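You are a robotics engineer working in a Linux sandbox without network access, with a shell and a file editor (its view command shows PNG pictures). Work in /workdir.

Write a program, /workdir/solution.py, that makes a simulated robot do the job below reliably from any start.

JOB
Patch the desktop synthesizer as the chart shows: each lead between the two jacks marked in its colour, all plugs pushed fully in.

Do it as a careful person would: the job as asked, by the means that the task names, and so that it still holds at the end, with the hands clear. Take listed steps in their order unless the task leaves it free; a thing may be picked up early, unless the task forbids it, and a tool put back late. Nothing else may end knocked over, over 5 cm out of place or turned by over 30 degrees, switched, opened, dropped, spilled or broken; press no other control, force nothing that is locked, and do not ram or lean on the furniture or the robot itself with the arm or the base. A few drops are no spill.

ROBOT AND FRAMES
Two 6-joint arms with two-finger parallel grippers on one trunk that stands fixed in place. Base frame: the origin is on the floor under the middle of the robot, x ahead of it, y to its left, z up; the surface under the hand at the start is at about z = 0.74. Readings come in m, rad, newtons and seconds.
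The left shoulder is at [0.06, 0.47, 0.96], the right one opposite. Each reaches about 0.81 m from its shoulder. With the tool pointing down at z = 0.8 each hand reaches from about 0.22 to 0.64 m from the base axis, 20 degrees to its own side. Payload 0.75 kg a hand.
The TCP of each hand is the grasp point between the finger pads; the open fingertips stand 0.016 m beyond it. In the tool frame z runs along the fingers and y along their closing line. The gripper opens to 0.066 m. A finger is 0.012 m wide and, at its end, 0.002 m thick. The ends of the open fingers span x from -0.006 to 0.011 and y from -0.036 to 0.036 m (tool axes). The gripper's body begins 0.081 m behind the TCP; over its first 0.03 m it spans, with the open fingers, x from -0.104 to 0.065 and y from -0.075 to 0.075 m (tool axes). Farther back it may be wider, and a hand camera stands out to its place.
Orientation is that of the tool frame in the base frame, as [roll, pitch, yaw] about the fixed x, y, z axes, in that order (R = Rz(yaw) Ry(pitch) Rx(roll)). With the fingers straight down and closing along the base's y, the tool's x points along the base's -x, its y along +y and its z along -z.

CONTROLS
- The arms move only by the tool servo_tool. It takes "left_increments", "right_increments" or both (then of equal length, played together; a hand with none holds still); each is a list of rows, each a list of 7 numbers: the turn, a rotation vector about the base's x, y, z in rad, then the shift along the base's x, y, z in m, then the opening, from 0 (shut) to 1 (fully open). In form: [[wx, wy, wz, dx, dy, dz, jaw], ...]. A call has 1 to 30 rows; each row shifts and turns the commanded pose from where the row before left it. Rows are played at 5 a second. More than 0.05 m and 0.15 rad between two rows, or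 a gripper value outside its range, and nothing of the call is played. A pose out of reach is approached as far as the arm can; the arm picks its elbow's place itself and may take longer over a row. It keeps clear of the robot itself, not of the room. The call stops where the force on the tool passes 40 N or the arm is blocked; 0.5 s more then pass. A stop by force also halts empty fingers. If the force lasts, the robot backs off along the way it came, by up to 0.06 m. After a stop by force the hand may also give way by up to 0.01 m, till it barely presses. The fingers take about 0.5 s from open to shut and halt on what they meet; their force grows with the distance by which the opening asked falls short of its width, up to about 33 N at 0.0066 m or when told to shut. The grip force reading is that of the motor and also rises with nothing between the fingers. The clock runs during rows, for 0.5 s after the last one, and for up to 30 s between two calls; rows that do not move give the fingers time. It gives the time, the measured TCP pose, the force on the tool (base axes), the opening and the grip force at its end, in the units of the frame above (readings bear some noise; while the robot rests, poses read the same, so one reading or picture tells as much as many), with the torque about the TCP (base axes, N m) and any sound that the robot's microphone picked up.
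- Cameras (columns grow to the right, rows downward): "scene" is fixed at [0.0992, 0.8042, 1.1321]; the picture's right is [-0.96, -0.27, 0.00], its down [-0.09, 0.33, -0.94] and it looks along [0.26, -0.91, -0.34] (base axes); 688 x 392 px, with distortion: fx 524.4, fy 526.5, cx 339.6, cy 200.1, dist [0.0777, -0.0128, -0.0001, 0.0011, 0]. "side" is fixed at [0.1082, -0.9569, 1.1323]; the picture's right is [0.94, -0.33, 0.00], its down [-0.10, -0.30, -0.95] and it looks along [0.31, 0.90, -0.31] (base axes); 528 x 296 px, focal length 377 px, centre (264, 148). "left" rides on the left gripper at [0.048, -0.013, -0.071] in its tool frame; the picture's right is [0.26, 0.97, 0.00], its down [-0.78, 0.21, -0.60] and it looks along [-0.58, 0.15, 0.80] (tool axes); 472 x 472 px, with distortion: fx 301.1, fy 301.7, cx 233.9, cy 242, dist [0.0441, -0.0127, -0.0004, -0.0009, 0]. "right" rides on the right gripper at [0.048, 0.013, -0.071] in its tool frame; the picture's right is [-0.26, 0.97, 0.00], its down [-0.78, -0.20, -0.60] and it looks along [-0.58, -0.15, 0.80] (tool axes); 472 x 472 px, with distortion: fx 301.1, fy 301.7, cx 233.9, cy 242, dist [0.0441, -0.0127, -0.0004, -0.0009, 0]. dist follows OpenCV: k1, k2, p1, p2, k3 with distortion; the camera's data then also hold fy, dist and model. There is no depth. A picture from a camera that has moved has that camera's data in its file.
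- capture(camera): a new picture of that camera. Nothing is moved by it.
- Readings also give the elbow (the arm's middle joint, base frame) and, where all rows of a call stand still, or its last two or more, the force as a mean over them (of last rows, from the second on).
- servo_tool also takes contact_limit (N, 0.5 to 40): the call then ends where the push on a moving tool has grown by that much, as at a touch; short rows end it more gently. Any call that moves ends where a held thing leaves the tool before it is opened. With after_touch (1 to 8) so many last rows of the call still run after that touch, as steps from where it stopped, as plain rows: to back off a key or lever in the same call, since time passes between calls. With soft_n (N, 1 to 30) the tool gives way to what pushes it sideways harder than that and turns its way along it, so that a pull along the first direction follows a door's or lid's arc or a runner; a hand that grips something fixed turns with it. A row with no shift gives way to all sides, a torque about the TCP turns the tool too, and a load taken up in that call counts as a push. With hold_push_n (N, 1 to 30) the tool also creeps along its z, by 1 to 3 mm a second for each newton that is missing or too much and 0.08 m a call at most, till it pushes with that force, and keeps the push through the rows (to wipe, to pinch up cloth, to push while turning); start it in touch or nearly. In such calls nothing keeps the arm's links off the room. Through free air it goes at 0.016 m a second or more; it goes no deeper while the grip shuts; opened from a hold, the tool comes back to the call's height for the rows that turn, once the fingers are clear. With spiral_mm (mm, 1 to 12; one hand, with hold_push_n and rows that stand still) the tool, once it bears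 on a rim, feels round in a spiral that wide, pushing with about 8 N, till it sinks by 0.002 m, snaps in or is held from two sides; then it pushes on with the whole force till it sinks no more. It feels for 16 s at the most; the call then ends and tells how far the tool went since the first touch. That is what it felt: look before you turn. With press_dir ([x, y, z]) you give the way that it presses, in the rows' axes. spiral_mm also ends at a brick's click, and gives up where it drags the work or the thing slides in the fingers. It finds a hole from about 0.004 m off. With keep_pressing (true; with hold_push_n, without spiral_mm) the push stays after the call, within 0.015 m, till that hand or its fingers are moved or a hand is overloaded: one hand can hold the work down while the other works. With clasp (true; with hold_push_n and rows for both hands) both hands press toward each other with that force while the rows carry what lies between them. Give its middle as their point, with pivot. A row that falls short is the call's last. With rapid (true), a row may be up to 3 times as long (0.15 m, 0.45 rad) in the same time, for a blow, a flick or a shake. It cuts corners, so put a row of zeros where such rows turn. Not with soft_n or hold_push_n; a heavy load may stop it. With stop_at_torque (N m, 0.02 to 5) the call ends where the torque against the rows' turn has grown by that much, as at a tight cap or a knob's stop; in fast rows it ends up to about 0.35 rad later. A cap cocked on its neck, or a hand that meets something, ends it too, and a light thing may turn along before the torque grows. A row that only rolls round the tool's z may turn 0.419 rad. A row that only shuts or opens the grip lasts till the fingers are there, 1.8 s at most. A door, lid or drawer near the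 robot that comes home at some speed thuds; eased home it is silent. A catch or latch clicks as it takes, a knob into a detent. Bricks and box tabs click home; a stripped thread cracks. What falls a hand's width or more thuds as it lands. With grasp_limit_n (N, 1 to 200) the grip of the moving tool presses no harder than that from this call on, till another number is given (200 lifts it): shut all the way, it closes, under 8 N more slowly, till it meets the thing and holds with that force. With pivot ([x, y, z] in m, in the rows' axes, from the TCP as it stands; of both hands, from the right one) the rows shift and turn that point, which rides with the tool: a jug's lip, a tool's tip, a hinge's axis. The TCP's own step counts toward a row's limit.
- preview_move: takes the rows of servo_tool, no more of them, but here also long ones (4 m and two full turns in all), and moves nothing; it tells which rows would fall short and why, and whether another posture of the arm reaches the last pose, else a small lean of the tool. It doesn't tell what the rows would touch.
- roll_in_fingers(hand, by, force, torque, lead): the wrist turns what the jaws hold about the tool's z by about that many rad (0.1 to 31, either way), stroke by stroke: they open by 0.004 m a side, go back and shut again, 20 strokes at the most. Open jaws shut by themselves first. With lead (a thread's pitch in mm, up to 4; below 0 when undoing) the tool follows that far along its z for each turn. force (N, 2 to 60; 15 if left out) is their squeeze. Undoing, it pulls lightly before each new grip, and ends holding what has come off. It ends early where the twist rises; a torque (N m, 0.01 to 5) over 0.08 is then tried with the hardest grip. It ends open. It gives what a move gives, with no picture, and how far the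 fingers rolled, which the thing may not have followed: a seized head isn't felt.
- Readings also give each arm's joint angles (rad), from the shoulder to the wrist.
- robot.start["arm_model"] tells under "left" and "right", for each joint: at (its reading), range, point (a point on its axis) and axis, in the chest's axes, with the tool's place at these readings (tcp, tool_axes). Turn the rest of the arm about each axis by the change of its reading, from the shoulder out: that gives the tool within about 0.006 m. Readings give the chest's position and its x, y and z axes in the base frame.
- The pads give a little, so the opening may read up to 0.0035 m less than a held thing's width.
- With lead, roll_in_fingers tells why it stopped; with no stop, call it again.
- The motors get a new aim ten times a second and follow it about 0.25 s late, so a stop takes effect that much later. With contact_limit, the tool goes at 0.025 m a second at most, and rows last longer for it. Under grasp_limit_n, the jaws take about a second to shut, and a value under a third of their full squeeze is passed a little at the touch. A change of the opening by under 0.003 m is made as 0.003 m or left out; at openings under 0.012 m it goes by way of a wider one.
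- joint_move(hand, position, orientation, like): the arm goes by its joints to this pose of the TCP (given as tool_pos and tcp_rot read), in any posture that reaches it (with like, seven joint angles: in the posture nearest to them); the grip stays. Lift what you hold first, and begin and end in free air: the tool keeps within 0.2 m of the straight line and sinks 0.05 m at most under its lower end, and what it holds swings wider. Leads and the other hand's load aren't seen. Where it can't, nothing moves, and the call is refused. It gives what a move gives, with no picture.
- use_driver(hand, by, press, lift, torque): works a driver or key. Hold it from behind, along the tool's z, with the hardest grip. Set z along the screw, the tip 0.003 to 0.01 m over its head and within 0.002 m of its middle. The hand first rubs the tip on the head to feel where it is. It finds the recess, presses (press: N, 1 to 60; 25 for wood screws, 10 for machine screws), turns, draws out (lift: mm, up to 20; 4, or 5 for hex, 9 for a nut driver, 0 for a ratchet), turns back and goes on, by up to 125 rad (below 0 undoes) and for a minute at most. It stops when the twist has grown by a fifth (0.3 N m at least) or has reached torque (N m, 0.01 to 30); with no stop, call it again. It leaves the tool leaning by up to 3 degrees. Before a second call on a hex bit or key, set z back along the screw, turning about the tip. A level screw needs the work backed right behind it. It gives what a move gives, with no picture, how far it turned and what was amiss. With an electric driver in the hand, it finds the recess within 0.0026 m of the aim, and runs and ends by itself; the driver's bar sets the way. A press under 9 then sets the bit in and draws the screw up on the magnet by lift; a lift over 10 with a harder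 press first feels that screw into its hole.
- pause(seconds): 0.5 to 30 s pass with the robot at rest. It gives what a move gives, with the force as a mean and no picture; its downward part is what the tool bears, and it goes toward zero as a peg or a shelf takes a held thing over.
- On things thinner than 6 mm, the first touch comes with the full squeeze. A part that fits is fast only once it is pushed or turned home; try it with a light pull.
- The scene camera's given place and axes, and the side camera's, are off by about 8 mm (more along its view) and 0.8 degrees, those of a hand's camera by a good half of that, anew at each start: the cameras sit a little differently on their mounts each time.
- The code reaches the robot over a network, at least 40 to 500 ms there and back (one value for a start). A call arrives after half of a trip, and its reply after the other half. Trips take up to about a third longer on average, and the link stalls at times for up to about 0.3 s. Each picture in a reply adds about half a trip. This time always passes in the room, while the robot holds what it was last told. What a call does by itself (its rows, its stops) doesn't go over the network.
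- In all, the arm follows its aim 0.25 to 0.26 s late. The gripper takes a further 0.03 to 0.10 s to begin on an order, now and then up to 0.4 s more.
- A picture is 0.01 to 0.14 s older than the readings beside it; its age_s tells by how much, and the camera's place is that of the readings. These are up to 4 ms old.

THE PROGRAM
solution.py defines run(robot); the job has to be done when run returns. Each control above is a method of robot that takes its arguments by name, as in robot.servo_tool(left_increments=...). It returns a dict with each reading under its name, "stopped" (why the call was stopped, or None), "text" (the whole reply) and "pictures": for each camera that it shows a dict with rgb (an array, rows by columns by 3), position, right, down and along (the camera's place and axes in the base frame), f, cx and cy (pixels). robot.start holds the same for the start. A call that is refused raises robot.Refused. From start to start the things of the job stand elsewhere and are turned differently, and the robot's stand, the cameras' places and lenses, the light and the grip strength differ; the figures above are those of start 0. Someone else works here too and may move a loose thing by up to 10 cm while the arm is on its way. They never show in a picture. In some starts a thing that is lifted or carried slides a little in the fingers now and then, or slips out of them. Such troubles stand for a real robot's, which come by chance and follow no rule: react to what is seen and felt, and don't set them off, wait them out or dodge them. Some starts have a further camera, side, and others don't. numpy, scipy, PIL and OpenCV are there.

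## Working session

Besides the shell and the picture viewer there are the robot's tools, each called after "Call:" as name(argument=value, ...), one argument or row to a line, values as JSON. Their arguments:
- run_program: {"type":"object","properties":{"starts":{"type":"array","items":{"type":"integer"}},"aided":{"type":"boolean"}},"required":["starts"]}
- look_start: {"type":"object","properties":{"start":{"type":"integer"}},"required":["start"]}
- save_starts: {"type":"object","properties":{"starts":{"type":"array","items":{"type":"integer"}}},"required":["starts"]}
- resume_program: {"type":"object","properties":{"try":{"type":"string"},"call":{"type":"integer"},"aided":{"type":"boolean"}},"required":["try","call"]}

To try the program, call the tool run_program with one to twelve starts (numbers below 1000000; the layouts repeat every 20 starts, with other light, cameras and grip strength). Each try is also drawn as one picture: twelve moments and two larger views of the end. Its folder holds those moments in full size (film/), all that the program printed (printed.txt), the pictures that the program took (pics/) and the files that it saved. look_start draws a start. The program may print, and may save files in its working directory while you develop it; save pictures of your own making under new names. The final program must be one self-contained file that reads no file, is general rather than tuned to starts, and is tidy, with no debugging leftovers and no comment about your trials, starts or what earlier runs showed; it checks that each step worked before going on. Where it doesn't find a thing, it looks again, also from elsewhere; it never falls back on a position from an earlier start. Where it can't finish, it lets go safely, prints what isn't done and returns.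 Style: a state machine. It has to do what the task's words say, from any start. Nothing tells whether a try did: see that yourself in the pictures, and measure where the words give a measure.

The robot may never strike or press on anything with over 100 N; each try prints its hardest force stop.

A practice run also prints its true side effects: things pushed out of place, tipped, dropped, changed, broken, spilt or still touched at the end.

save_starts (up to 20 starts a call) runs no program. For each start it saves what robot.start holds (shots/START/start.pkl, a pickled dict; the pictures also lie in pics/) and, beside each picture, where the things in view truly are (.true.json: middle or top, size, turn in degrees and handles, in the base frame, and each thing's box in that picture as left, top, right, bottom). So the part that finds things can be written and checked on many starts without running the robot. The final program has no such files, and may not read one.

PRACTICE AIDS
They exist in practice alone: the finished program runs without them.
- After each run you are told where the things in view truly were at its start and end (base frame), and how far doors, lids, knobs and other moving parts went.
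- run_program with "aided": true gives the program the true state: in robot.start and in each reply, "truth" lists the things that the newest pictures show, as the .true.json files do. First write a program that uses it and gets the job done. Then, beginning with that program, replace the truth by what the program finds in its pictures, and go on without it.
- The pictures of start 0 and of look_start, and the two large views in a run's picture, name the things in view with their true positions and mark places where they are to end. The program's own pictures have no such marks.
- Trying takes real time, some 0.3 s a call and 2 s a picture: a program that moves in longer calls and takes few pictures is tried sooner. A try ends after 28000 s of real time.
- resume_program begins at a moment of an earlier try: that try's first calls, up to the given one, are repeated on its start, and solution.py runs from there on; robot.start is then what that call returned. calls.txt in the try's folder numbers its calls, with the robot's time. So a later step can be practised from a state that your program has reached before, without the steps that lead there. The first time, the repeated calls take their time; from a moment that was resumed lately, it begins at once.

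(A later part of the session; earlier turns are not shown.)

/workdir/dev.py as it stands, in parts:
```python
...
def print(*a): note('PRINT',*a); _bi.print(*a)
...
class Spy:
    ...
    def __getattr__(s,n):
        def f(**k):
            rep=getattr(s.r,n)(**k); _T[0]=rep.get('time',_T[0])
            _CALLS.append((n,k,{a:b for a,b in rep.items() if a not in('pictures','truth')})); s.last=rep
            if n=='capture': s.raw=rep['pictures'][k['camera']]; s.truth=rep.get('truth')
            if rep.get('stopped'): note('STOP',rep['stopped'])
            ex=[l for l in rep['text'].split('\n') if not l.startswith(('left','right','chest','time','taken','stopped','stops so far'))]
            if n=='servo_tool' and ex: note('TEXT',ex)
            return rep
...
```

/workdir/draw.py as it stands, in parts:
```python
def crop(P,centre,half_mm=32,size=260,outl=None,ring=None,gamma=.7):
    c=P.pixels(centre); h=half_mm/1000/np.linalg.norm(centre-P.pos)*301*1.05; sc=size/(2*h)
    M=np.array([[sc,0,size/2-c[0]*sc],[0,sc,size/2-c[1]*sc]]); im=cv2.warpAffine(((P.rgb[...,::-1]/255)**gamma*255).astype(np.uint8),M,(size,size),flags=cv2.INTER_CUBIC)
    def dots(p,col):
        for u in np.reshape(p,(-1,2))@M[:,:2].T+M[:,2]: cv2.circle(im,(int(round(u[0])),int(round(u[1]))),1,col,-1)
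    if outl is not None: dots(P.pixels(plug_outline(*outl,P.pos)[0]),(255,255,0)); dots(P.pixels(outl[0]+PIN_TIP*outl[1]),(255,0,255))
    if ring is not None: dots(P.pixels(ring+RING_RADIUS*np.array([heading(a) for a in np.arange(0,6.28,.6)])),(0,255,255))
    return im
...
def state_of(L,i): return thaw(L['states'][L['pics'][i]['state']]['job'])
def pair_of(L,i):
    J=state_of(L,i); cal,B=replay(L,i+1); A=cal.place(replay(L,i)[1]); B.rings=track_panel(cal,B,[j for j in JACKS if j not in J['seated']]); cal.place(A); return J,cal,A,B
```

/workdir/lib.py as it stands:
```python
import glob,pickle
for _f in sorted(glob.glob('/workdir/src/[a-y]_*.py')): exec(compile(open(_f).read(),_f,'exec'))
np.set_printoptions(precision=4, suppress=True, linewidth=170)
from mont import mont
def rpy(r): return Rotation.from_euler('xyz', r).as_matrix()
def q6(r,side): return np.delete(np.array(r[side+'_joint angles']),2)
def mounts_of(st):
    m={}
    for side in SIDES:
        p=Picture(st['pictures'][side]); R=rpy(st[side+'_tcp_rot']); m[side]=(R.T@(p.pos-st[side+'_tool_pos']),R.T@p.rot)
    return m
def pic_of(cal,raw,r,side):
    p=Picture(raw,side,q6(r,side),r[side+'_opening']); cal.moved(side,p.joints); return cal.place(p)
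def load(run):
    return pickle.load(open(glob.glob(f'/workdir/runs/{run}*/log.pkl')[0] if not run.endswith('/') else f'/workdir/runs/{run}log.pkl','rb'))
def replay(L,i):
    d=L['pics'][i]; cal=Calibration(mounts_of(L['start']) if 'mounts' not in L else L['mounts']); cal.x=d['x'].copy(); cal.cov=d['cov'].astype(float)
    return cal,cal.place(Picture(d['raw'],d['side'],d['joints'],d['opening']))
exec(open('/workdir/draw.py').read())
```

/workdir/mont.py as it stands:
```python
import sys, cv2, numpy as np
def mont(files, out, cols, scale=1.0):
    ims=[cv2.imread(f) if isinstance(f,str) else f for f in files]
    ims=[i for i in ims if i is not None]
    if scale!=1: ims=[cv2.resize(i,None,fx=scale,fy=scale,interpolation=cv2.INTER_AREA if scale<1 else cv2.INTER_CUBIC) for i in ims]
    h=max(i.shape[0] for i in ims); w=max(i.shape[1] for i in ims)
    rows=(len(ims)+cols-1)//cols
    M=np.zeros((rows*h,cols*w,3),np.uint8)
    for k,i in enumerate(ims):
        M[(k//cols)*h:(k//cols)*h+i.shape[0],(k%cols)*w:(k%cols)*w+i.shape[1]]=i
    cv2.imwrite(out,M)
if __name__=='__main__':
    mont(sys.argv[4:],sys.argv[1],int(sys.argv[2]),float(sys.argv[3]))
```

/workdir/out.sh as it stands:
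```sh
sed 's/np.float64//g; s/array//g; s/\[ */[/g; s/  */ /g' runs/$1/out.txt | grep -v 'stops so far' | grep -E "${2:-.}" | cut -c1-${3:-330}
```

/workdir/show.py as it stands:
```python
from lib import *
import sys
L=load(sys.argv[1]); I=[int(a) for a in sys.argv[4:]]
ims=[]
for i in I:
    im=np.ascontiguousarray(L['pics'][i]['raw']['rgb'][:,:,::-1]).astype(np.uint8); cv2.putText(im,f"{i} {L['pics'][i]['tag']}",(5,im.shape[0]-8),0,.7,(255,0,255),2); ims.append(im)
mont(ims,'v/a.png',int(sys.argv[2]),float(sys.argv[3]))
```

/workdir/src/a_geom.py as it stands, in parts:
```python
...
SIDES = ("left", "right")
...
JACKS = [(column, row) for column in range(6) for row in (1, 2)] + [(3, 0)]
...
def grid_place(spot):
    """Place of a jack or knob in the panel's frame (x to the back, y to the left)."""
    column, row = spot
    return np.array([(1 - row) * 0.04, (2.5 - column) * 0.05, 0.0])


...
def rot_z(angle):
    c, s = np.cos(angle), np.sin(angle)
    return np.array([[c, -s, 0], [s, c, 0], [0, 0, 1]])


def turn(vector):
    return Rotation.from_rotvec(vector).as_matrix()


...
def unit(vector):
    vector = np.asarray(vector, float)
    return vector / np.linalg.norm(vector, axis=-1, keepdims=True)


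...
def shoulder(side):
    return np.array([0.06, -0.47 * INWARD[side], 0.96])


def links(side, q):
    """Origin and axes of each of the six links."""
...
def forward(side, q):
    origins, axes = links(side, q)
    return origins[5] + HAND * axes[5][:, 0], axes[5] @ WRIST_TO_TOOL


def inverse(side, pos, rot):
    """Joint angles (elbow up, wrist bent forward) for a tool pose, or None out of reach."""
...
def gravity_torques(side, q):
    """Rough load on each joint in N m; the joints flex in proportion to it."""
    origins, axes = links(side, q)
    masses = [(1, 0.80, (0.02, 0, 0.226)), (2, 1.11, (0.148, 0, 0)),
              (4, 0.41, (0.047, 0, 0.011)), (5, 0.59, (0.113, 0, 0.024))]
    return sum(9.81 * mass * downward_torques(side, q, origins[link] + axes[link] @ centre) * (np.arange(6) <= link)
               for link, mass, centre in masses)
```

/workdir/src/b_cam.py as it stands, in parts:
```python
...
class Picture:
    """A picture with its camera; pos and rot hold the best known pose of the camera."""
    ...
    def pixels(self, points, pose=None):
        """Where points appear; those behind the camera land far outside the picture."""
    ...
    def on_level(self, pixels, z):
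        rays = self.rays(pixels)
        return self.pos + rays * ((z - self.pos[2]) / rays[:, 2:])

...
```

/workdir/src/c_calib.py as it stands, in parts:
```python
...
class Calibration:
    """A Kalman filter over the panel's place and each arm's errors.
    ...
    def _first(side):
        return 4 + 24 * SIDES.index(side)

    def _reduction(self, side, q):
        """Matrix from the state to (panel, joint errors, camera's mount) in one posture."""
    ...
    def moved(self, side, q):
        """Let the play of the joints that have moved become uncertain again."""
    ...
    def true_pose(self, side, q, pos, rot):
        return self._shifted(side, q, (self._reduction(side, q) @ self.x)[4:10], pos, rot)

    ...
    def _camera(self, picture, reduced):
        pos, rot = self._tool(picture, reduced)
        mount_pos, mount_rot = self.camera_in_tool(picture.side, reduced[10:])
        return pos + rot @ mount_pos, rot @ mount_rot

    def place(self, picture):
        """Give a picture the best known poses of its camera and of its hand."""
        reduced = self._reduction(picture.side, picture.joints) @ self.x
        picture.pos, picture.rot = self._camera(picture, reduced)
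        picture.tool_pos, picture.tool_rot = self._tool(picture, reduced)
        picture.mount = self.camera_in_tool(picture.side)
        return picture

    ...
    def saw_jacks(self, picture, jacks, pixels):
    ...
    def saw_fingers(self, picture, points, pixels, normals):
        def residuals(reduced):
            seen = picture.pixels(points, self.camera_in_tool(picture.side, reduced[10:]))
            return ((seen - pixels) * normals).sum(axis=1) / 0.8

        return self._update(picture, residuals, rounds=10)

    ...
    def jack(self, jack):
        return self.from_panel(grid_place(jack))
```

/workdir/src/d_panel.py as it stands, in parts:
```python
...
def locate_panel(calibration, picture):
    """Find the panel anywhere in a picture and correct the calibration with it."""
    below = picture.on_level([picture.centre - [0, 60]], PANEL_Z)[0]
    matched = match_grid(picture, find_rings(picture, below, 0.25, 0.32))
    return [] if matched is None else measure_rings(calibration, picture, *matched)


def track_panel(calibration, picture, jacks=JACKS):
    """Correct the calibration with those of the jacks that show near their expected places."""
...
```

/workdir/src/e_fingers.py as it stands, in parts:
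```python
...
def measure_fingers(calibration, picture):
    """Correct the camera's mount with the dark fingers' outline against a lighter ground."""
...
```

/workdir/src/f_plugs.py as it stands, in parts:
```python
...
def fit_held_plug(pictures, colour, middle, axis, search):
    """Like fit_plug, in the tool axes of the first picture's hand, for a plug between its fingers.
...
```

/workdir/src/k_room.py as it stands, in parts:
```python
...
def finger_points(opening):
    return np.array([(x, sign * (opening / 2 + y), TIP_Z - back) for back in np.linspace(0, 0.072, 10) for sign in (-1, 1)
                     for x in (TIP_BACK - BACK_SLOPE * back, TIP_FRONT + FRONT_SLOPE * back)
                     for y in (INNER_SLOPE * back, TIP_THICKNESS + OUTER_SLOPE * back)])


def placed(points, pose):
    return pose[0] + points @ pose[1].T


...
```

```bash
cd /workdir; grep -l spiral runs/*/calls.txt; sh out.sh 017_start11 . 170 | grep -v -E "#[0-9]+ (watch|line_up|enter|release|carry)" | awk -F'[[ ]' '{ if ($0 ~ /meas/ && $2<400) next; print}' | head -150; tail -1 runs/017_start0/out.txt
```

```text
[0 p-1] #0 survey 
[18 p7] #1 study_chart 
[20 p8] #3 find red (1, 1) left az-0.3 t41
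[23 p9] #5 pick left -0.72 tw0.12 at [-111. 258. -37.] -180
[25 p10] sight (([2.8, -0.1]), 179) 26
[30 p10] push 3.0/0/5(-0.2,0.1) 3.1/4/11(-0.1,0.0)
[61 p22] TEXT ['heard: snap']
[62 p22] push 1.0/0/3(0.2,0.3) 3.9/0/3(0.3,0.3) 5.2/0/4(1.0,0.6) 4.9/1/5(1.3,0.4) 4.9/2/5(1.4,0.2) 4.6/3/7(1.3,0.1) 4.7/4/10(1.6,-0.0) 4.6/6/10(1.9,0.1) 4.7/7/12(2.3,0.1)
[66 p24] standing (1, 1) 0.3 73 T[0.459, -0.053, 0.801] 0
[67 p24] #12 find red (0, 1) left az-0.2 t123
[69 p25] #14 pick left -0.72 tw0.24 at [-103. 294. -39.] 138
[71 p26] sight (([0.6, -0.5]), 137) 27
[75 p26] push 0.1/4/10(0.3,-0.1)
[114 p38] TEXT ['heard: snap']
[115 p38] push 2.0/0/2(-0.2,0.3) 3.7/0/3(0.6,0.9) 4.6/1/4(0.6,1.1) 5.0/1/4(0.6,0.9) 5.9/2/4(0.6,1.0) 6.3/3/5(0.6,1.0) 6.7/4/6(0.5,0.9) 10.1/4/6(0.7,0.9) 10.3/6/10(0.6,0.7
[119 p40] standing (0, 1) 0.6 70 T[0.458, -0.001, 0.801] 1
[120 p40] #21 find yellow (4, 1) right az-0.0 t216
[123 p41] #23 pick right -0.72 tw-0.34 at [-116. -193. -40.] -180
[125 p42] sight (([1.6, 0.8]), -179) 27
[129 p42] push 2.0/3/9(0.3,-0.3)
[155 p52] TEXT ['heard: snap']
[156 p52] push 1.2/1/3(0.2,-0.1) 2.0/1/2(0.5,0.3) 3.3/2/4(0.7,0.6) 3.5/3/7(0.8,0.8) 3.5/5/8(0.7,0.8) 6.1/6/6(0.8,0.6) 9.8/6/6(0.7,0.8) 11.8/8/11(0.6,0.8) 13.2/10/14(0.8,1
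[160 p54] standing (4, 1) 0.5 70 T[0.458, -0.209, 0.801] 0
[161 p54] #30 find yellow (0, 2) right az0.2 t289
[163 p55] #32 pick right -0.72 tw-0.12 at [-112. -224. -39.] -165
[165 p56] sight (([3.3, 1.1]), -165) 26
[169 p56] push 2.1/2/4(0.6,0.2)
[198 p62] TEXT ['heard: snap']
[199 p62] push 3.4/0/2(0.4,-0.0) 4.8/0/5(0.8,0.8) 4.8/1/7(1.1,1.0) 5.1/2/6(1.9,0.7) 6.7/2/7(1.7,0.5) 7.6/4/10(2.2,0.8) 10.7/4/8(1.9,0.8) 11.7/6/11(2.3,0.9) 12.0/8/12(2.6,
[203 p64] standing (0, 2) -0.3 73 T[0.417, 0.0, 0.801] 0
[204 p64] #39 find blue (3, 0) right az-0.1 t368
[206 p65] #41 pick right -0.72 tw0.00 at [-115. -331. -40.] -180
[208 p66] sight (([3.4, -0.1]), 179) 25
[210 p67] sight (([0.3, -0.2]), 179) 26
[214 p67] push 1.0/5/12(0.4,-0.2)
[246 p81] TEXT ['heard: snap']
[247 p81] push 1.0/1/3(0.7,0.6) 2.8/1/3(1.1,0.5) 2.8/2/5(1.6,0.9) 2.8/3/7(1.5,1.0) 2.7/4/7(1.3,1.2) 2.9/7/12(1.3,1.4) 9.5/5/6(1.0,0.3) 11.4/7/10(1.0,0.6) 12.7/8/13(0.9,0.
[251 p83] standing (3, 0) 0.4 72 
[252 p83] #50 find green (3, 1) left az-0.8 t448
[255 p84] #52 pick left -0.72 tw0.00 at [-112. 327. -40.] -180
[257 p85] sight (([0.2, 0.4]), 178) 28
[261 p85] push 2.2/2/2(0.6,-0.3)
[290 p93] TEXT ['heard: snap']
[291 p93] push 1.7/0/2(0.7,0.2) 3.1/0/4(1.2,-0.2) 2.7/1/2(1.9,-0.1) 4.2/1/2(1.2,0.7) 4.3/2/3(1.3,0.7) 6.4/2/2(1.3,0.7) 6.3/3/5(1.3,0.7) 6.5/4/6(1.2,0.7) 8.8/5/5(1.0,0.9) 
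[295 p95] standing (3, 1) 0.4 73 T[0.458, -0.156, 0.801] 1
[296 p95] #59 find green (2, 1) left az-0.3 t525
[300 p97] #61 pick left 0.0 tw0.00 at [-64. 280. -41.] 115 -> [-135. 125. -36.] -91
[302 p98] sight (([1. , -1.4]), 113) 23
[304 p99] sight (([-0.3, 0.1]), 114) 26
[309 p99] push 3.5/0/3(0.2,0.4) 3.6/3/9(0.4,0.8)
[309 p99] #62 lay open 0.0105 30.8
[315 p99] push 0.9/2/3(-0.4,-0.5)
[315 p99] #64 find green (2, 1) left az-0.3 t568
[317 p100] #66 pick left -0.72 tw0.34 at [-139. 130. -41.] -137
[319 p101] sight (([-0.3, 0.4]), -134) 27
[323 p101] push 1.1/2/7(-0.1,-1.4)
[348 p107] TEXT ['heard: snap']
[349 p107] push 0.4/1/3(0.6,-0.1) 0.0/2/3(1.0,-0.9) 3.8/1/1(0.7,-0.1) 5.1/1/4(0.4,0.2) 5.5/2/2(0.6,0.4) 6.3/2/4(1.0,0.4) 6.8/3/4(1.2,0.6) 7.7/3/6(1.0,0.4) 8.6/4/7(1.3,0.1
[353 p109] standing (2, 1) 0.3 70 T[0.458, -0.105, 0.801] 1
[354 p109] #73 find blue (1, 2) right az0.2 t645
[357 p110] #75 pick right -0.72 tw-0.24 at [-37. -302. -41.] -131
[359 p111] sight (([2.7, -1. ]), -133) 23
[361 p112] sight (([-0.1, 0.2]), -132) 22
[365 p112] push 0.2/4/16(0.2,-0.1)
[394 p124] TEXT ['heard: snap']
[395 p124] push 1.4/0/3(-0.2,-0.3) 2.9/1/3(-1.1,-0.0) 4.3/1/4(-1.2,0.2) 4.6/2/7(-1.1,0.2) 5.6/3/7(-1.1,0.3) 8.7/3/9(-1.1,0.5) 9.8/5/11(-0.8,0.7) 11.1/6/14(-0.7,0.6) 15.1/
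[399 p126] standing (1, 2) 0.5 63 
[400 p126] #82 find white (3, 2) right az-0.0 t729
[402 p127] #84 pick right 0.6 tw0.00 at [-114. 193. -42.] 178 -> [-135. -75. -36.] -76
[404 p128] sight (([2.7, -0.2]), 178) 27
[406 p129] sight (([-0.3, -0.5]), 179) 24
[410 p129] push 0.0/2/7(0.2,0.4)
[410 p129] #85 lay open 0.0105 31.3
[418 p129] push 3.7/0/4(0.1,-0.9) 6.4/1/4(0.2,-1.5) 6.9/6/14(0.7,-2.1)
[418 p129] #87 find white (3, 2) right az-0.0 t769
[420 p130] #89 pick right 0.0 tw0.00 at [-135. -70. -42.] -119 -> [-115. -125. -36.] -61
[422 p131] sight (([1.6, 3.4]), -119) 25
[424 p132] sight (([-0.1, -0.1]), -119) 23
[428 p132] push 2.1/2/6(0.1,-1.1)
[428 p132] #90 lay open 0.0105 31.0
[434 p132] push 3.1/1/3(-0.1,0.4) 6.0/2/4(-0.3,1.0)
[434 p132] #92 find white (5, 1) right az-0.1 t808
[436 p133] #94 pick right 0.0 tw0.00 at [-116. -126. -42.] -99 -> [-115. -150. -36.] -61
[438 p134] sight (([1. , 2.4]), -99) 24
[440 p135] sight (([-0.9, 0.4]), -100) 21
[444 p135] push 2.3/2/10(0.2,-0.9)
[444 p135] #95 lay open 0.0105 31.1
[451 p135] STOP stopped in row 1 (right hand): the force on the tool passed its limit at 42 N (the readings are from after the stop); the commanded pose is now the measur
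[451 p135] push 4.4/0/2(-0.2,0.2) 8.3/0/4(-0.4,0.9) 12.2/0/3(-0.5,1.3) 12.6/5/18(-0.7,1.2)
[451 p135] PRINT the right hand was stopped: stopped in row 1 (right hand): the force on the tool passed its limit at 42 N (the readings are from after the stop); the com
[451 p135] #96 recover 
[452 p135] #98 find white (3, 2) right az-0.0 t850
[456 p137] #100 pick right -0.72 tw0.34 at [-121. -156. -42.] -94
[458 p138] sight (([-0.9, 2.6]), -94) 29
[460 p139] sight (([1.5, -0.1]), -93) 26
[464 p139] push 0.1/5/16(-0.1,-0.1)
[469 p141] meas NONE 2+3+ 26
[472 p143] meas NONE 3+2+ 25
[475 p145] meas 3+1+ 34 tip [-1.2 -1.2 12. ] tilt [0.8 -0.1] held [6.3 0.2 11.9] 49.9 2
[478 p147] meas 3+1+ 31 tip [0.3 1.1 6. ] tilt [-4.1 -0.1] held [5.8 0.1 13.6] 54.2 1
[481 p149] meas NONE 3+2+ 26
[484 p151] meas NONE 3+2+ 10
[487 p153] meas NONE 3+2+ 12
[487 p153] PRINT the white plug could not be seen over its jack
[487 p153] #113 recover 
[488 p153] #114 lay open 0.0105 30.8
[496 p153] STOP stopped in row 1 (right hand): the force on the tool passed its limit at 40 N (the readings are from after the stop); the commanded pose is now the measur
[496 p153] push 3.0/1/4(-0.3,1.0) 6.5/1/5(-0.8,1.5) 8.3/4/10(-0.9,1.7)
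[496 p153] PRINT the right hand was stopped: stopped in row 1 (right hand): the force on the tool passed its limit at 40 N (the readings are from after the stop); the com
[496 p153] #115 recover 
[497 p153] #117 find white (3, 2) right az0.2 t945
[501 p155] #119 pick right -0.72 tw-0.34 at [-116. -153. -42.] 143
[503 p156] sight (([1.7, 0.1]), 143) 24
[505 p157] sight (([0.3, -0.3]), 143) 25
[509 p157] push 0.4/6/18(0.1,0.2)
[514 p159] meas NONE 3+3+ 23
[517 p161] meas NONE 3+2+ 20
[520 p163] meas NONE 3+1+ 21
[523 p165] meas NONE 3+1+ 18
[526 p167] meas 3+2- 31 tip [-2.7 -3.2 16.1] tilt [-2.2 1. ] held [5. -0.3 7.6] 52.6 8
[529 p169] meas 2+1- 33 tip [3.8 0.9 3.1] tilt [3.7 4.4] held [7.5 -0.7 10.6] 49.3 5
[532 p171] meas NONE 3+1- 22
[535 p173] meas 3+2+ 33 tip [12.4 -3.6 4.6] tilt [11.2 -6.9] held [1.5 -1.2 16.8] 38.3 10
[538 p175] meas 2-1- 35 tip [6.6 -1.3 -1.9] tilt [5.2 3.3] held [0.1 -2.2 22.8] 33.3 19
[541 p177] meas NONE 4+1- 25
[541 p177] PRINT the white plug could not be seen over its jack
[541 p177] #134 recover 
[542 p177] #135 lay open 0.0105 30.8
[551 p177] push 4.0/0/3(0.1,-0.5) 7.6/0/4(0.7,0.5) 8.4/5/14(0.7,0.8)
[551 p177] #137 find white (5, 1) right az1.1 t1050
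[553 p178] #139 pick right -0.72 tw0.00 at [-119. -157. -42.] 117
[555 p179] sight (([3.3, -2. ]), 117) 28
[557 p180] sight (([0.3, -0.1]), 116) 29
[561 p180] push 0.4/6/16(0.0,0.1)
[566 p182] meas NONE 4+3+ 21
[569 p184] meas NONE 4+2- 19
[572 p186] meas 4+2+ 30 tip [-1.6 5.5 19. ] tilt [-3.7 2.2] held [4. -0.1 6. ] 54.0 13
[575 p188] meas NONE 4+2+ 29
[578 p190] meas NONE 4+2+ 25
[581 p192] meas NONE 3+1- 18
[581 p192] PRINT the white plug could not be seen over its jack
[581 p192] #152 recover 
[582 p192] #153 lay open 0.0105 31.2
[590 p192] push 4.3/0/4(-0.2,0.4) 6.8/2/4(-0.8,0.2)
[590 p192] #155 find white (5, 1) right az-0.2 t1138
[592 p193] #157 pick right -0.72 tw0.12 at [-110. -168. -42.] -71
[594 p194] sight (([2.2, -0.4]), -73) 25
[597 p194] STOP stopped in row 1 (right hand): the force on the tool passed its limit at 40 N (the readings are from after the stop); the commanded pose is now the measur
[597 p194] push 0.2/5/24(0.1,-0.0)
[597 p194] PRINT the right hand was stopped: stopped in row 1 (right hand): the force on the tool passed its limit at 40 N (the readings are from after the stop); the com
[35 p13] END 0 t 71.7 real 49
```

```bash
cd /workdir; python3 show.py 017_start0/ 3 0.9 8 9 10 11 12 13
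```

```text
(no output)
```

View /workdir/v/a.png

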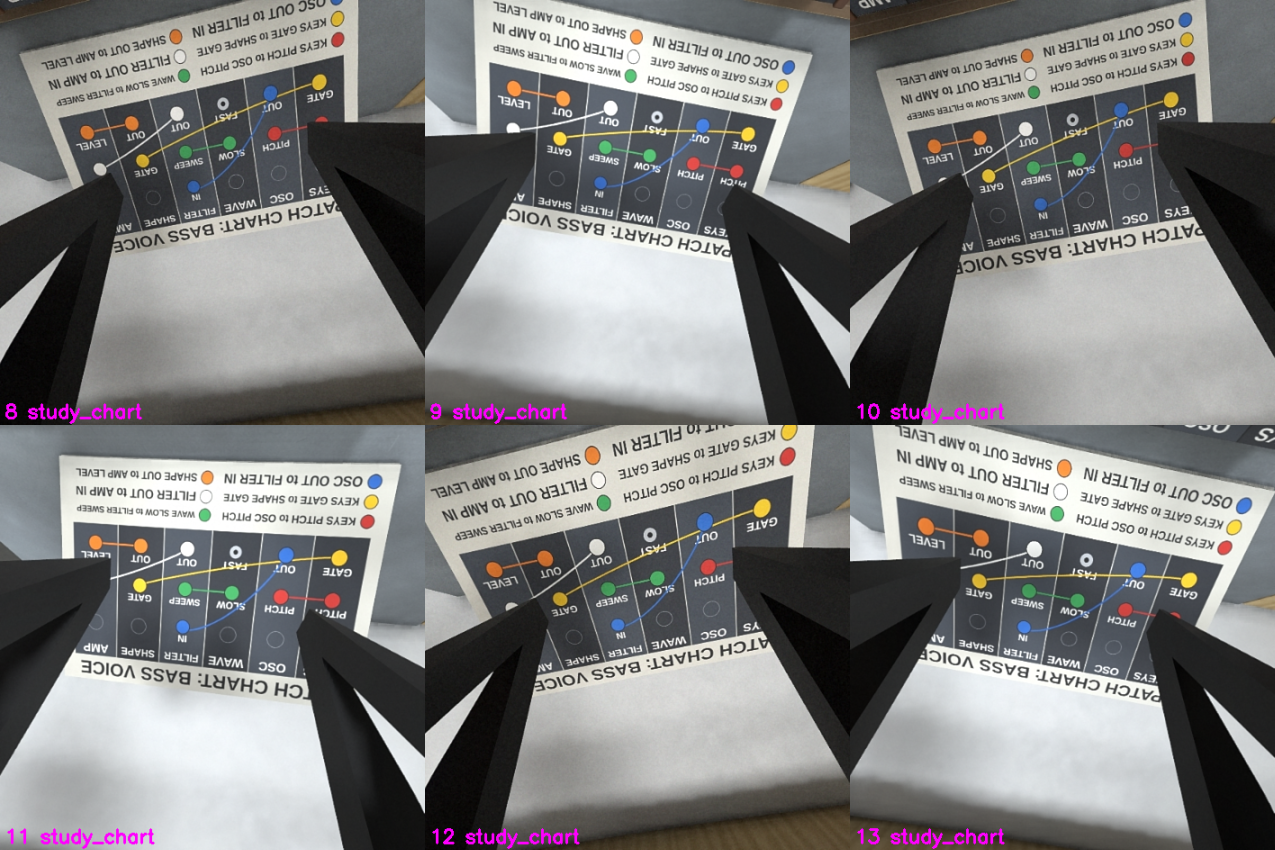

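```bash
cd /workdir; ls runs/016_start2 | head -20; grep -l -i spiral runs/*/* 2>/dev/null | head; cat > t34.py <<'E'
from lib import *
import sys
L=load(sys.argv[1]); ims=[]
for i in map(int,sys.argv[2:]):
    J,cal,A,B=pair_of(L,i); h=J['held']
    m,a,n=fit_held_plug([A,B],h.colour,h.middle,h.axis,True)
    m,a=A.tool_pos+A.tool_rot@m,A.tool_rot@a
    for P in (A,B):
        ims.append(crop(P,m+0.005*a,32,210,None,None,1.0)); cv2.putText(ims[-1],f'{i} {n}',(3,15),0,.5,(255,0,255),1)
    ims.append(crop(B,m+0.005*a,32,210,(m,a),cal.jack(J['jack']),1.0))
mont(ims,'v/a.png',6,1)
E
python3 t34.py 017_start11/ 140 142 144 148 158 160 162 164 181 183
```

```text
calls.txt
film
film.png
log.pkl
out.txt
pics
printed.txt
solution.py
states.pkl
runs/009_start2/log.pkl
runs/009_start2/solution.py
```

View /workdir/v/a.png

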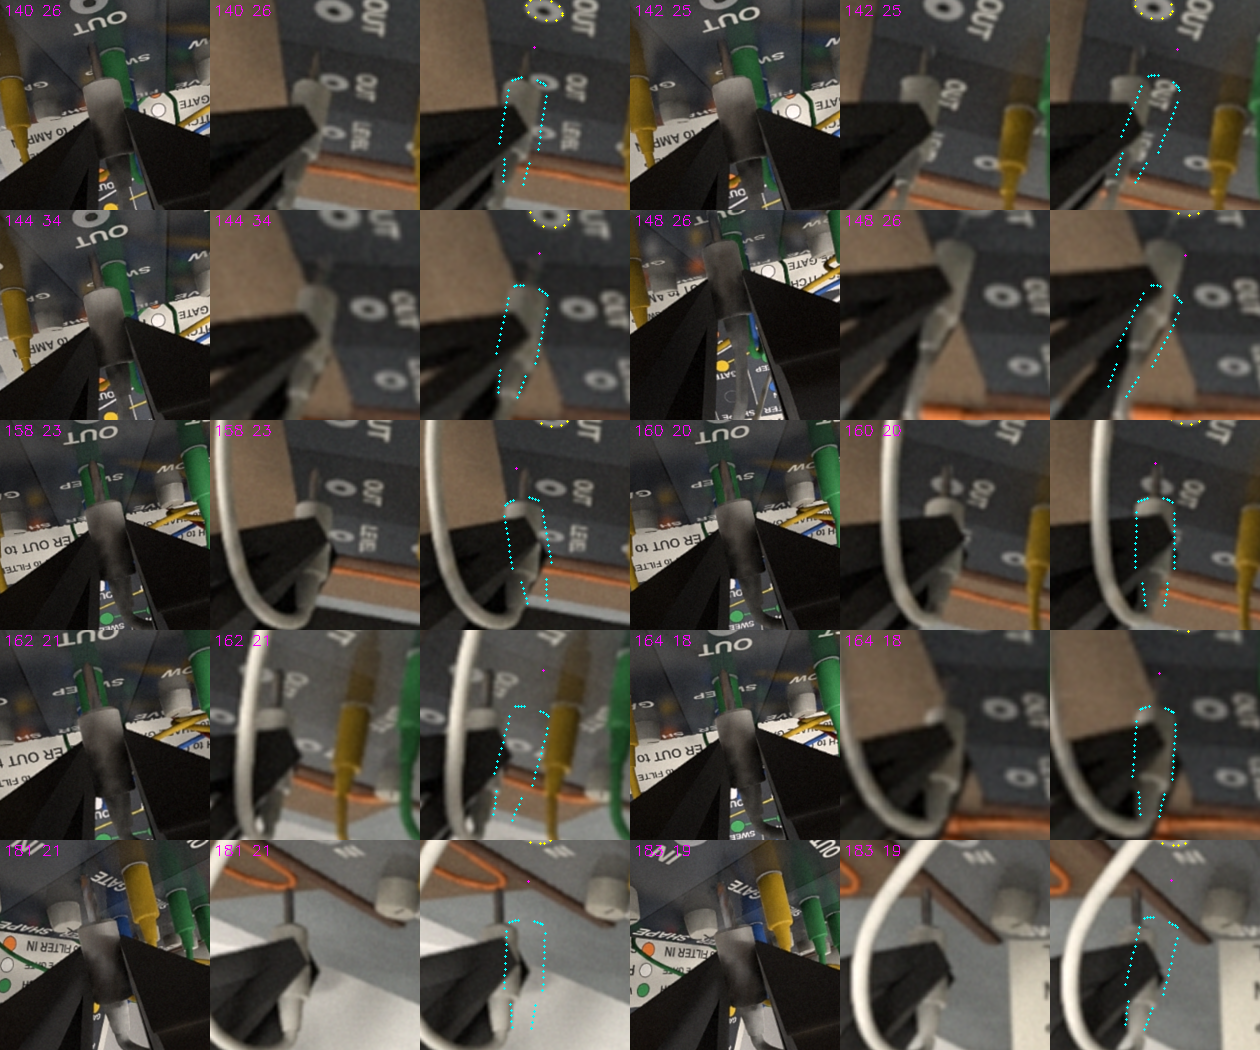

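```bash
cd /workdir; grep -i -E "spiral|sank|felt" runs/009_start2/out.txt | cut -c1-260 | head -8; python3 - <<'E'
import json,glob
import numpy as np
for s in range(20):
    f=sorted(glob.glob(f'shots/{s}/pics/*scene*.true.json'))[0]
    T=json.load(open(f)); T=T if isinstance(T,list) else T.get('things',T)
    o=[]
    for t in T:
        if 'synth' in t['name'] or 'mat' in t['name']: o.append((t['name'][:11],t.get('centre',t.get('top')),t.get('size'),t.get('turn',t.get('yaw'))))
    z={t['centre'][2] for t in T if 'plug' in t['name']}
    print(s,o,z)
E
```

```text
0 [] {0.755}
1 [] {0.755}
2 [] {0.755}
3 [] {0.755}
4 [] {0.755}
5 [] {0.755}
6 [] {0.755}
7 [] {0.755}
8 [] {0.755}
9 [] {0.755}
10 [] {0.755}
11 [] {0.755}
12 [] {0.755}
13 [] {0.755}
14 [] {0.755}
15 [] {0.755}
16 [] {0.755}
17 [] {0.755}
18 [] {0.755}
19 [] {0.755}
```

```bash
cd /workdir; cat > t35.py <<'E'
# cache the calibration's measurements of a run
from lib import *
import sys
for run in sys.argv[1:]:
    L=load(run+'/'); ev=[]
    oj,of=Calibration.saw_jacks,Calibration.saw_fingers
    for i,d in enumerate(L['pics']):
        cal,P=replay(L,i); rec=[]
        cal.saw_jacks=lambda p,j,px,c=cal: (rec.append(('j',j,px)),oj(c,p,j,px))[1]
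        cal.saw_fingers=lambda p,a,b,n,c=cal: (rec.append(('f',a,b,n)),of(c,p,a,b,n))[1]
        J=state_of(L,i); tag=d['tag']
        if tag=='survey' and i%4==0: locate_panel(cal,P)
        elif tag!='pick': track_panel(cal,P,[j for j in JACKS if j not in J['seated']])
        if tag=='pick' or (tag=='survey' and i%4==3): measure_fingers(cal,P)
        raw=dict(d['raw']); raw['rgb']=np.zeros((2,2,3))
        ev.append(dict(call=d['call'],raw=raw,side=d['side'],joints=d['joints'],opening=d['opening'],rec=rec,tag=tag,truth=d['truth']))
    calls=[(n,list(k)[0].split('_')[0] if n=='servo_tool' else None,{a:b for a,b in r.items() if a.startswith(('left','right'))}) for n,k,r in L['calls']]
    pickle.dump(dict(ev=ev,calls=calls,mounts=L['mounts'],states=[(s['name'],s['call']) for s in L['states']]),open(f'v/cal_{run}.pkl','wb'))
E
time python3 t35.py 017_start2 017_start11
```

```text
real	0m14.394s
user	0m14.159s
sys	0m0.380s
```

```bash
cd /workdir; cat > t36.py <<'E'
from lib import *
import sys
def run(D,zs,setup=None,verbose=False):
    cal=Calibration(D['mounts']); cal.cov[2,2]=zs**2; cal.x[2]=0.7915
    if setup: setup(cal)
    k=0; touch=[]; inn=[]; res=[]; last={}
    names={c:n for n,c in D['states']}; state=None; calls=D['calls']
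    for c,(n,side,r) in enumerate(calls):
        state=names.get(c,state)
        if n=='servo_tool':
            q=inverse(side,np.array(r[side+'_tool_pos']),rpy(r[side+'_tcp_rot'])); 
            if q is None: continue
            cal.moved(side,q)
            if state=='pick' and c+1<len(calls) and calls[c+1][0]=='servo_tool' and r[side+'_opening']>0.02 and calls[c+1][2][side+'_opening']<0.015:
                pose=cal.true_pose(side,q,*forward(side,q)); touch.append((side[0],round(placed(finger_points(0.03),pose)[:,2].min()*1000-749,1),round(r[side+'_ft_force'][2])))
        while k<len(D['ev']) and D['ev'][k]['call']==c+1:
            e=D['ev'][k]; k+=1; P=cal.place(Picture(e['raw'],e['side'],e['joints'],e['opening']))
            for m in e['rec']:
                if m[0]=='j':
                    pre=P.on_level(m[2],cal.x[2])-np.array([cal.jack(j) for j in m[1]])
                    post=cal.saw_jacks(P,m[1],m[2]); res+=list(post)
                    if k>8 and np.abs(last.get(e['side'],0)-e['joints']).max()>0.2: inn.append(np.linalg.norm(pre.mean(axis=0)))
                else: cal.saw_fingers(P,*m[1:])
            last[e['side']]=e['joints']
            if verbose and k%20==0: print(k,cal.x[:4],np.degrees(cal.x[4:16]).round(1))
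    print('panel',cal.x[:4],'inn mm',np.round(np.percentile(inn,[50,90])*1000,1),'res',np.sqrt(np.mean(np.square(res))).round(2),'touch',' '.join(f'{a}{b}/{c}' for a,b,c in touch))
    return cal
if __name__=='__main__':
  for r in ('017_start2','017_start11'):
    D=pickle.load(open(f'v/cal_{r}.pkl','rb'))
    for zs in (0.002,0.0001): run(D,zs,verbose=zs<0.001)
E
python3 t36.py | cut -c1-330
```

```text
panel [ 0.4487 -0.04    0.7973 -0.0139] inn mm [ 5.  12.7] res 0.77 touch l-3.6/8 l-2.5/12 r-3.7/10 r-1.6/10 l-0.6/14 l1.1/10 l2.1/14 l2.2/13 r2.7/16 r3.8/26 r4.5/22 l1.5/14 l0.6/13 l2.7/18 r49.9/2 r50.7/1 r49.5/2 r48.2/1
20 [ 0.4476 -0.0369  0.7915 -0.0136] [ 0.  -0.2 -0.9  0.5 -0.4  3.2  0.   0.1  0.2 -1.  -0.5 -0. ]
40 [ 0.4485 -0.0365  0.7915 -0.0119] [-0.  -0.3 -1.4  0.4 -0.4  3.2  0.   0.1  0.3 -1.1 -0.5 -0. ]
60 [ 0.4511 -0.0369  0.7915 -0.0151] [-0.  -0.1 -1.9  0.1 -0.6  2.9  0.   0.1  0.4 -1.2 -0.7 -0. ]
80 [ 0.4508 -0.0378  0.7915 -0.0169] [ 0.2  0.6 -2.2 -0.1 -0.4  3.   0.   0.   0.4 -1.5 -1.2  0. ]
100 [ 0.4507 -0.0381  0.7915 -0.0144] [ 0.2  1.1 -2.6 -0.  -0.3  3.2  0.  -0.   0.5 -1.4 -1.2 -0. ]
120 [ 0.451  -0.0394  0.7915 -0.0143] [ 0.2  1.8 -2.3 -0.  -0.1  3.2  0.  -0.1  0.3 -1.4  0.4  0. ]
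140 [ 0.4508 -0.0395  0.7916 -0.0146] [ 0.2  1.7 -2.4 -0.  -0.1  3.2  0.  -0.1  0.4 -1.4  0.1  0. ]
160 [ 0.4508 -0.0394  0.7916 -0.0145] [ 0.2  1.8 -2.4 -0.  -0.1  3.1  0.  -0.1  0.4 -1.4  0.1  0. ]
180 [ 0.4508 -0.0394  0.7916 -0.0145] [ 0.2  1.8 -2.5 -0.  -0.1  3.1  0.  -0.1  0.4 -1.4  0.1  0. ]
200 [ 0.4509 -0.0392  0.7916 -0.0149] [ 0.2  2.  -2.4  0.  -0.1  3.1  0.  -0.1  0.4 -1.3  0.1  0. ]
220 [ 0.4507 -0.0393  0.7916 -0.0151] [ 0.2  1.9 -2.3  0.1 -0.   3.1  0.  -0.1  0.3 -1.4 -0.   0. ]
240 [ 0.4508 -0.0393  0.7916 -0.015 ] [ 0.2  1.9 -2.2  0.1  0.   3.1  0.  -0.1  0.3 -1.4 -0.1  0. ]
260 [ 0.4505 -0.0397  0.7916 -0.0138] [ 0.2  1.9 -2.5  0.  -0.   3.2  0.  -0.1  0.4 -1.3 -0.2  0. ]
280 [ 0.4502 -0.0395  0.7916 -0.0134] [ 0.2  2.  -2.5  0.1 -0.   3.3  0.  -0.1  0.4 -1.2 -0.3  0. ]
panel [ 0.4502 -0.0396  0.7916 -0.0132] inn mm [ 5.1 11.5] res 0.94 touch l-4.2/8 l-4.1/12 r-5.2/10 r-5.4/10 l-4.3/14 l-4.4/10 l-3.0/14 l-3.0/13 r-2.5/16 r-1.0/26 r-0.5/22 l-3.6/14 l-4.4/13 l-2.4/18 r44.5/2 r45.5/1 r44.5/2 r43.2/1
panel [ 0.4491 -0.1357  0.7971 -0.0179] inn mm [4.2 7.5] res 0.67 touch l-3.2/11 l0.0/10 r-1.9/9 r0.6/4 r1.2/12 l0.1/2 l-0.2/9 l0.9/7 r3.4/16 r2.6/7 r0.9/6 r1.2/10 r2.3/16 r1.7/18 r1.9/16 r2.7/20 r1.9/13
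20 [ 0.4489 -0.1288  0.7915 -0.0099] [ 0.5  0.1 -0.1  0.3 -1.   2.1  0.   0.   0.2 -0.4 -0.8 -0. ]
40 [ 0.4501 -0.1293  0.7915 -0.0071] [ 0.5  0.3 -0.8  0.1 -0.8  2.3  0.   0.   0.2 -0.6 -0.9 -0. ]
60 [ 0.4516 -0.1326  0.7915 -0.017 ] [ 0.5  0.5 -1.8  0.2 -1.   1.5  0.   0.   0.3 -0.8 -1.   0. ]
80 [ 0.4514 -0.1328  0.7915 -0.0167] [ 0.8  0.7 -2.1  0.  -1.1  1.6  0.   0.   0.3 -0.9 -1.2  0. ]
100 [ 0.4503 -0.1344  0.7915 -0.0185] [ 0.9  1.2 -2.1 -0.  -1.1  1.7  0.  -0.   0.3 -0.9 -0.2  0. ]
120 [ 0.4505 -0.1342  0.7916 -0.017 ] [ 0.9  1.3 -2.1 -0.1 -1.   1.9  0.  -0.   0.3 -1.  -0.1  0. ]
140 [ 0.4511 -0.1336  0.7916 -0.0159] [ 0.8  1.3 -2.1 -0.2 -1.   1.9  0.  -0.   0.3 -1.  -0.1  0. ]
160 [ 0.4511 -0.1336  0.7916 -0.0172] [ 0.8  1.4 -2.1 -0.2 -1.   1.9  0.  -0.   0.3 -0.9 -0.3 -0. ]
180 [ 0.4511 -0.1337  0.7916 -0.0178] [ 0.8  1.5 -2.2 -0.2 -1.   1.9  0.  -0.1  0.3 -1.  -0.3 -0. ]
200 [ 0.45   -0.1353  0.7916 -0.0177] [ 0.9  1.6 -2.2 -0.3 -0.9  2.   0.  -0.   0.3 -1.1 -0.2 -0. ]
panel [ 0.45   -0.1353  0.7916 -0.0176] inn mm [3.8 7.8] res 0.73 touch l-4.2/11 l-2.1/10 r-4.1/9 r-1.7/4 r-1.5/12 l-3.0/2 l-3.4/9 l-2.8/7 r-0.7/16 r-3.3/7 r-3.3/6 r-2.8/10 r-1.8/16 r-2.3/18 r-1.9/16 r-1.9/20 r-2.2/13
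```

```bash
cd /workdir; cat > t37.py <<'E'
from t36 import *
from scipy.optimize import minimize
def gather(D):
    cal=run(D,0.0001); 
    for s in SIDES: cal.x[cal._first(s)+18:cal._first(s)+24]=0
    # last direction of every joint
    dirs={}; cur={s:np.zeros(6) for s in SIDES}; prev={}
    for c,(n,side,r) in enumerate(D['calls']):
        if n=='servo_tool':
            q=np.delete(np.array(r[side+'_joint angles']),2)
            if side in prev: d=q-prev[side]; cur[side]=np.where(np.abs(d)>0.01,np.sign(d),cur[side])
            prev[side]=q
        dirs[c+1]={s:cur[s].copy() for s in SIDES}
    out=[]; last={}
    for e in D['ev']:
        if np.abs(last.get(e['side'],0)-e['joints']).max()<0.1: continue
        for m in e['rec']:
            if m[0]!='j' or len(m[1])<2: continue
            last[e['side']]=e['joints']
            P=Picture(e['raw'],e['side'],e['joints'],e['opening']); z=cal._reduction(P.side,P.joints)@cal.x; local=np.array([grid_place(j) for j in m[1]])
            def res(v):
                pos,rot=cal._camera(P,v[:16]); sh=shoulder(P.side); R=turn(v[19:22]); o,ax=links(P.side,P.joints)
                pos=sh+R@(pos-sh)+v[16:19]+v[22]*unit(o[2]-o[1])+v[23]*ax[2][:,0]+v[24]*ax[5][:,0]
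                return (P.pixels(v[:3]+local@rot_z(v[3]).T,(pos,R@rot))-m[2]).ravel()
            v=np.concatenate([z,np.zeros(9)]); r0=res(v); J=np.column_stack([(res(v+1e-6*k)-r0)/1e-6 for k in np.eye(25)])
            # drop outliers against a free pose
            f=np.linalg.lstsq(J[:,10:16],r0,rcond=None)[0]
            if np.abs(r0-J[:,10:16]@f).max()>1.5: continue
            out.append(dict(side=P.side,q=P.joints,r=r0,J=J,z=z,tau=gravity_torques(P.side,P.joints),dir=dirs[e['call']][P.side]))
    return cal,out
if __name__=='__main__':
    G=[gather(pickle.load(open(f'v/cal_{r}.pkl','rb'))) for r in sys.argv[1:]]
    pickle.dump([(c.x,o) for c,o in G],open('v/lin.pkl','wb')); print([len(o) for c,o in G])
E
python3 t37.py 017_start2 017_start11 | cut -c1-100
cat > t38.py <<'E'
from lib import *
from scipy.optimize import minimize
G=pickle.load(open('v/lin.pkl','rb')); rad=np.radians
def feats(p):
    J,q,t=p['J'],p['q'],p['tau']; Jq=J[:,4:10]
    return dict(off=Jq,flex=Jq*t,gear=Jq*q,back=Jq*np.tanh(t/0.05),dirn=Jq*p['dir'],sin=Jq*np.sin(2*q),cos=Jq*np.cos(2*q),base=J[:,16:22],link=J[:,22:25],mount=J[:,10:16])
def evaluate(sig,play,pix=0.35,show=False):
    tot=0
    for x,pics in G:
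        names=list(sig); sizes=[len(sig[n]) for n in names]; n1=sum(sizes); N=4+2*n1
        s=np.concatenate([[.01,.01,.0003,.03],*[sig[n] for n in names]*2])+1e-9
        H=np.eye(N); b=np.zeros(N); c=0
        for p in pics:
            F=feats(p); A=np.zeros((len(p['r']),N)); A[:,:4]=p['J'][:,:4]; k=4+n1*SIDES.index(p['side']); A[:,k:k+n1]=np.hstack([F[n] for n in names]); A*=s
            z=p['z'].copy(); z[:4]=0; z[10:]=0
            y=-(p['r']-p['J'][:,:16]@z)
            Jp=p['J'][:,4:10]*play; S=Jp@Jp.T+pix**2*np.eye(len(y)); Si=np.linalg.inv(S)
            H+=A.T@Si@A; b+=A.T@Si@y; c+=y@Si@y+np.linalg.slogdet(S)[1]
        th=np.linalg.solve(H,b); tot+=0.5*(c-b@th+np.linalg.slogdet(H)[1])
        if show:
            th=th*s; print('panel',x[:4]+th[:4])
            for a in range(2):
                k=4+a*n1; print('  ',' '.join(f"{n}{(th[k+sum(sizes[:i]):k+sum(sizes[:i+1])]*(1000 if n in('link','base','mount') else 57.3)).round(1)}" for i,n in enumerate(names)))
    return tot
base=dict(off=rad([1,1,1.5,2,1.5,2.5]),flex=rad([0.01,.2,.4,1.2,1.2,.01]),mount=np.full(6,0.0007))
P0=rad([0.15,0.15,0.2,0.45,0.45,0.45])
def best(sig):
    r=minimize(lambda v:evaluate(sig,P0*np.exp(v)),np.zeros(6),method='L-BFGS-B',bounds=[(-3,2)]*6,options=dict(maxiter=15)); return r.fun,np.degrees(P0*np.exp(r.x)).round(2)
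if __name__=='__main__':
  print('base',evaluate(base,P0),best(base))
  for n,s in dict(gear=np.full(6,.02),back=np.full(6,.01),dirn=np.full(6,.005),base=np.array([.004]*3+[.01]*3),link=np.full(3,.004)).items():
    print(n,best({**base,n:s}))
  print('sincos',best({**base,'sin':np.full(6,.01),'cos':np.full(6,.01)}))
E
time python3 t38.py
```

```text
panel [ 0.4502 -0.0396  0.7916 -0.0132] inn mm [ 5.1 11.5] res 0.94 touch l-4.2/8 l-4.1/12 r-5.2/10 
panel [ 0.45   -0.1353  0.7916 -0.0176] inn mm [3.8 7.8] res 0.73 touch l-4.2/11 l-2.1/10 r-4.1/9 r-
[51, 61]
base 682.2273677837687 (np.float64(576.0206837641049), array([0.36, 0.2 , 0.09, 0.19, 0.38, 0.1 ]))
gear (np.float64(225.79128452762995), array([0.04, 0.01, 0.01, 0.17, 0.05, 0.18]))
back (np.float64(577.8792132996036), array([0.37, 0.19, 0.09, 0.17, 0.38, 0.1 ]))
dirn (np.float64(598.0398374365707), array([0.38, 0.2 , 0.1 , 0.19, 0.38, 0.1 ]))
base (np.float64(551.333725590835), array([0.31, 0.15, 0.11, 0.17, 0.42, 0.07]))
link (np.float64(424.2553074979886), array([0.23, 0.11, 0.01, 0.15, 0.22, 0.05]))
sincos (np.float64(286.6903639063186), array([0.04, 0.05, 0.04, 0.15, 0.1 , 0.14]))
real	0m4.071s
user	0m7.267s
sys	0m0.036s
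```

```bash
cd /workdir; python3 - <<'E'
from lib import *
L=load('017_start2/')
for c in (823,825,827,829,831,832,833):
    n,k,r=L['calls'][c]
    if n=='servo_tool': print(c,len(k['right_increments']),np.sum(k['right_increments'],axis=0)[:6],r['right_tool_pos'],r['right_joint angles'],r['right_ft_force'],r['stopped'])
print(L['calls'][831][2]['text'])
print([ (j['range']) for j in L['start']['arm_model']['right']['joints']] if 'joints' in L['start']['arm_model']['right'] else L['start']['arm_model']['right'].keys())
E
```

```text
823 30 [-0.3581 -0.7344  2.4681  0.0073  0.0078  0.0506] [0.3779, -0.1455, 0.9216] [0.953, 0.194, 0.0, 1.895, -0.559, 0.738, -1.328] [4.9, 7.3, -2.1] None
831 7 [ 0.0273  0.0045  0.0613 -0.0067  0.0014 -0.0545] [0.3232, -0.1311, 0.8082] [1.049, 0.353, 0.0, 2.227, -1.646, 0.3, -1.115] [0.3, -0.1, 1.7] None
832 2 [ 0.0001 -0.      0.     -0.     -0.     -0.0035] [0.3229, -0.1309, 0.8081] [1.049, 0.353, 0.0, 2.227, -1.649, 0.3, -1.11] [0.3, -0.4, 2.2] None
833 2 [0. 0. 0. 0. 0. 0.] [0.322, -0.1318, 0.807] [1.049, 0.353, 0.0, 2.227, -1.627, 0.297, -1.136] [-2.7, -2.2, 1.0] None
time: 1365.0
left_tool_pos: [0.2979, 0.3748, 1.0264]
left_tcp_rot: [-3.138, 0.145, 2.796]
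left_ft_force: [2.0, -1.3, 0.4]
left_moment: [0.01, -0.05, 0.03]
left_opening: 0.0304
left_finger_force: 0.1
left_joint angles: [0.382, -0.429, 0.0, 2.112, -0.002, 1.314, 0.035]
left_elbow: [-0.006, 0.4961, 1.258]
right_tool_pos: [0.3232, -0.1311, 0.8082]
right_tcp_rot: [3.112, -0.649, 0.59]
right_ft_force: [0.3, -0.1, 1.7]
right_moment: [-0.05, -0.11, -0.12]
right_opening: 0.0299
right_finger_force: 0.0
right_joint angles: [1.049, 0.353, 0.0, 2.227, -1.646, 0.3, -1.115]
right_elbow: [0.1401, -0.332, 1.221]
right hand out of reach, approached as far as the arm can: row 1 (row 1: the arm would meet the robot's body; short by 0.026 m and 0.035 rad)
right joints allow a turn about the tool's z of: [0.0, -1.92]
chest position: [0.0001, 0.0001, 0.9601]
chest axes: [[1.0, 0.0, 0.0], [0.0, 1.0, 0.0], [0.0, 0.0, 1.0]]
stops so far: 1, the hardest at 40 N
dict_keys(['at', 'range', 'point', 'axis', 'slides', 'tcp', 'tool_axes'])
```

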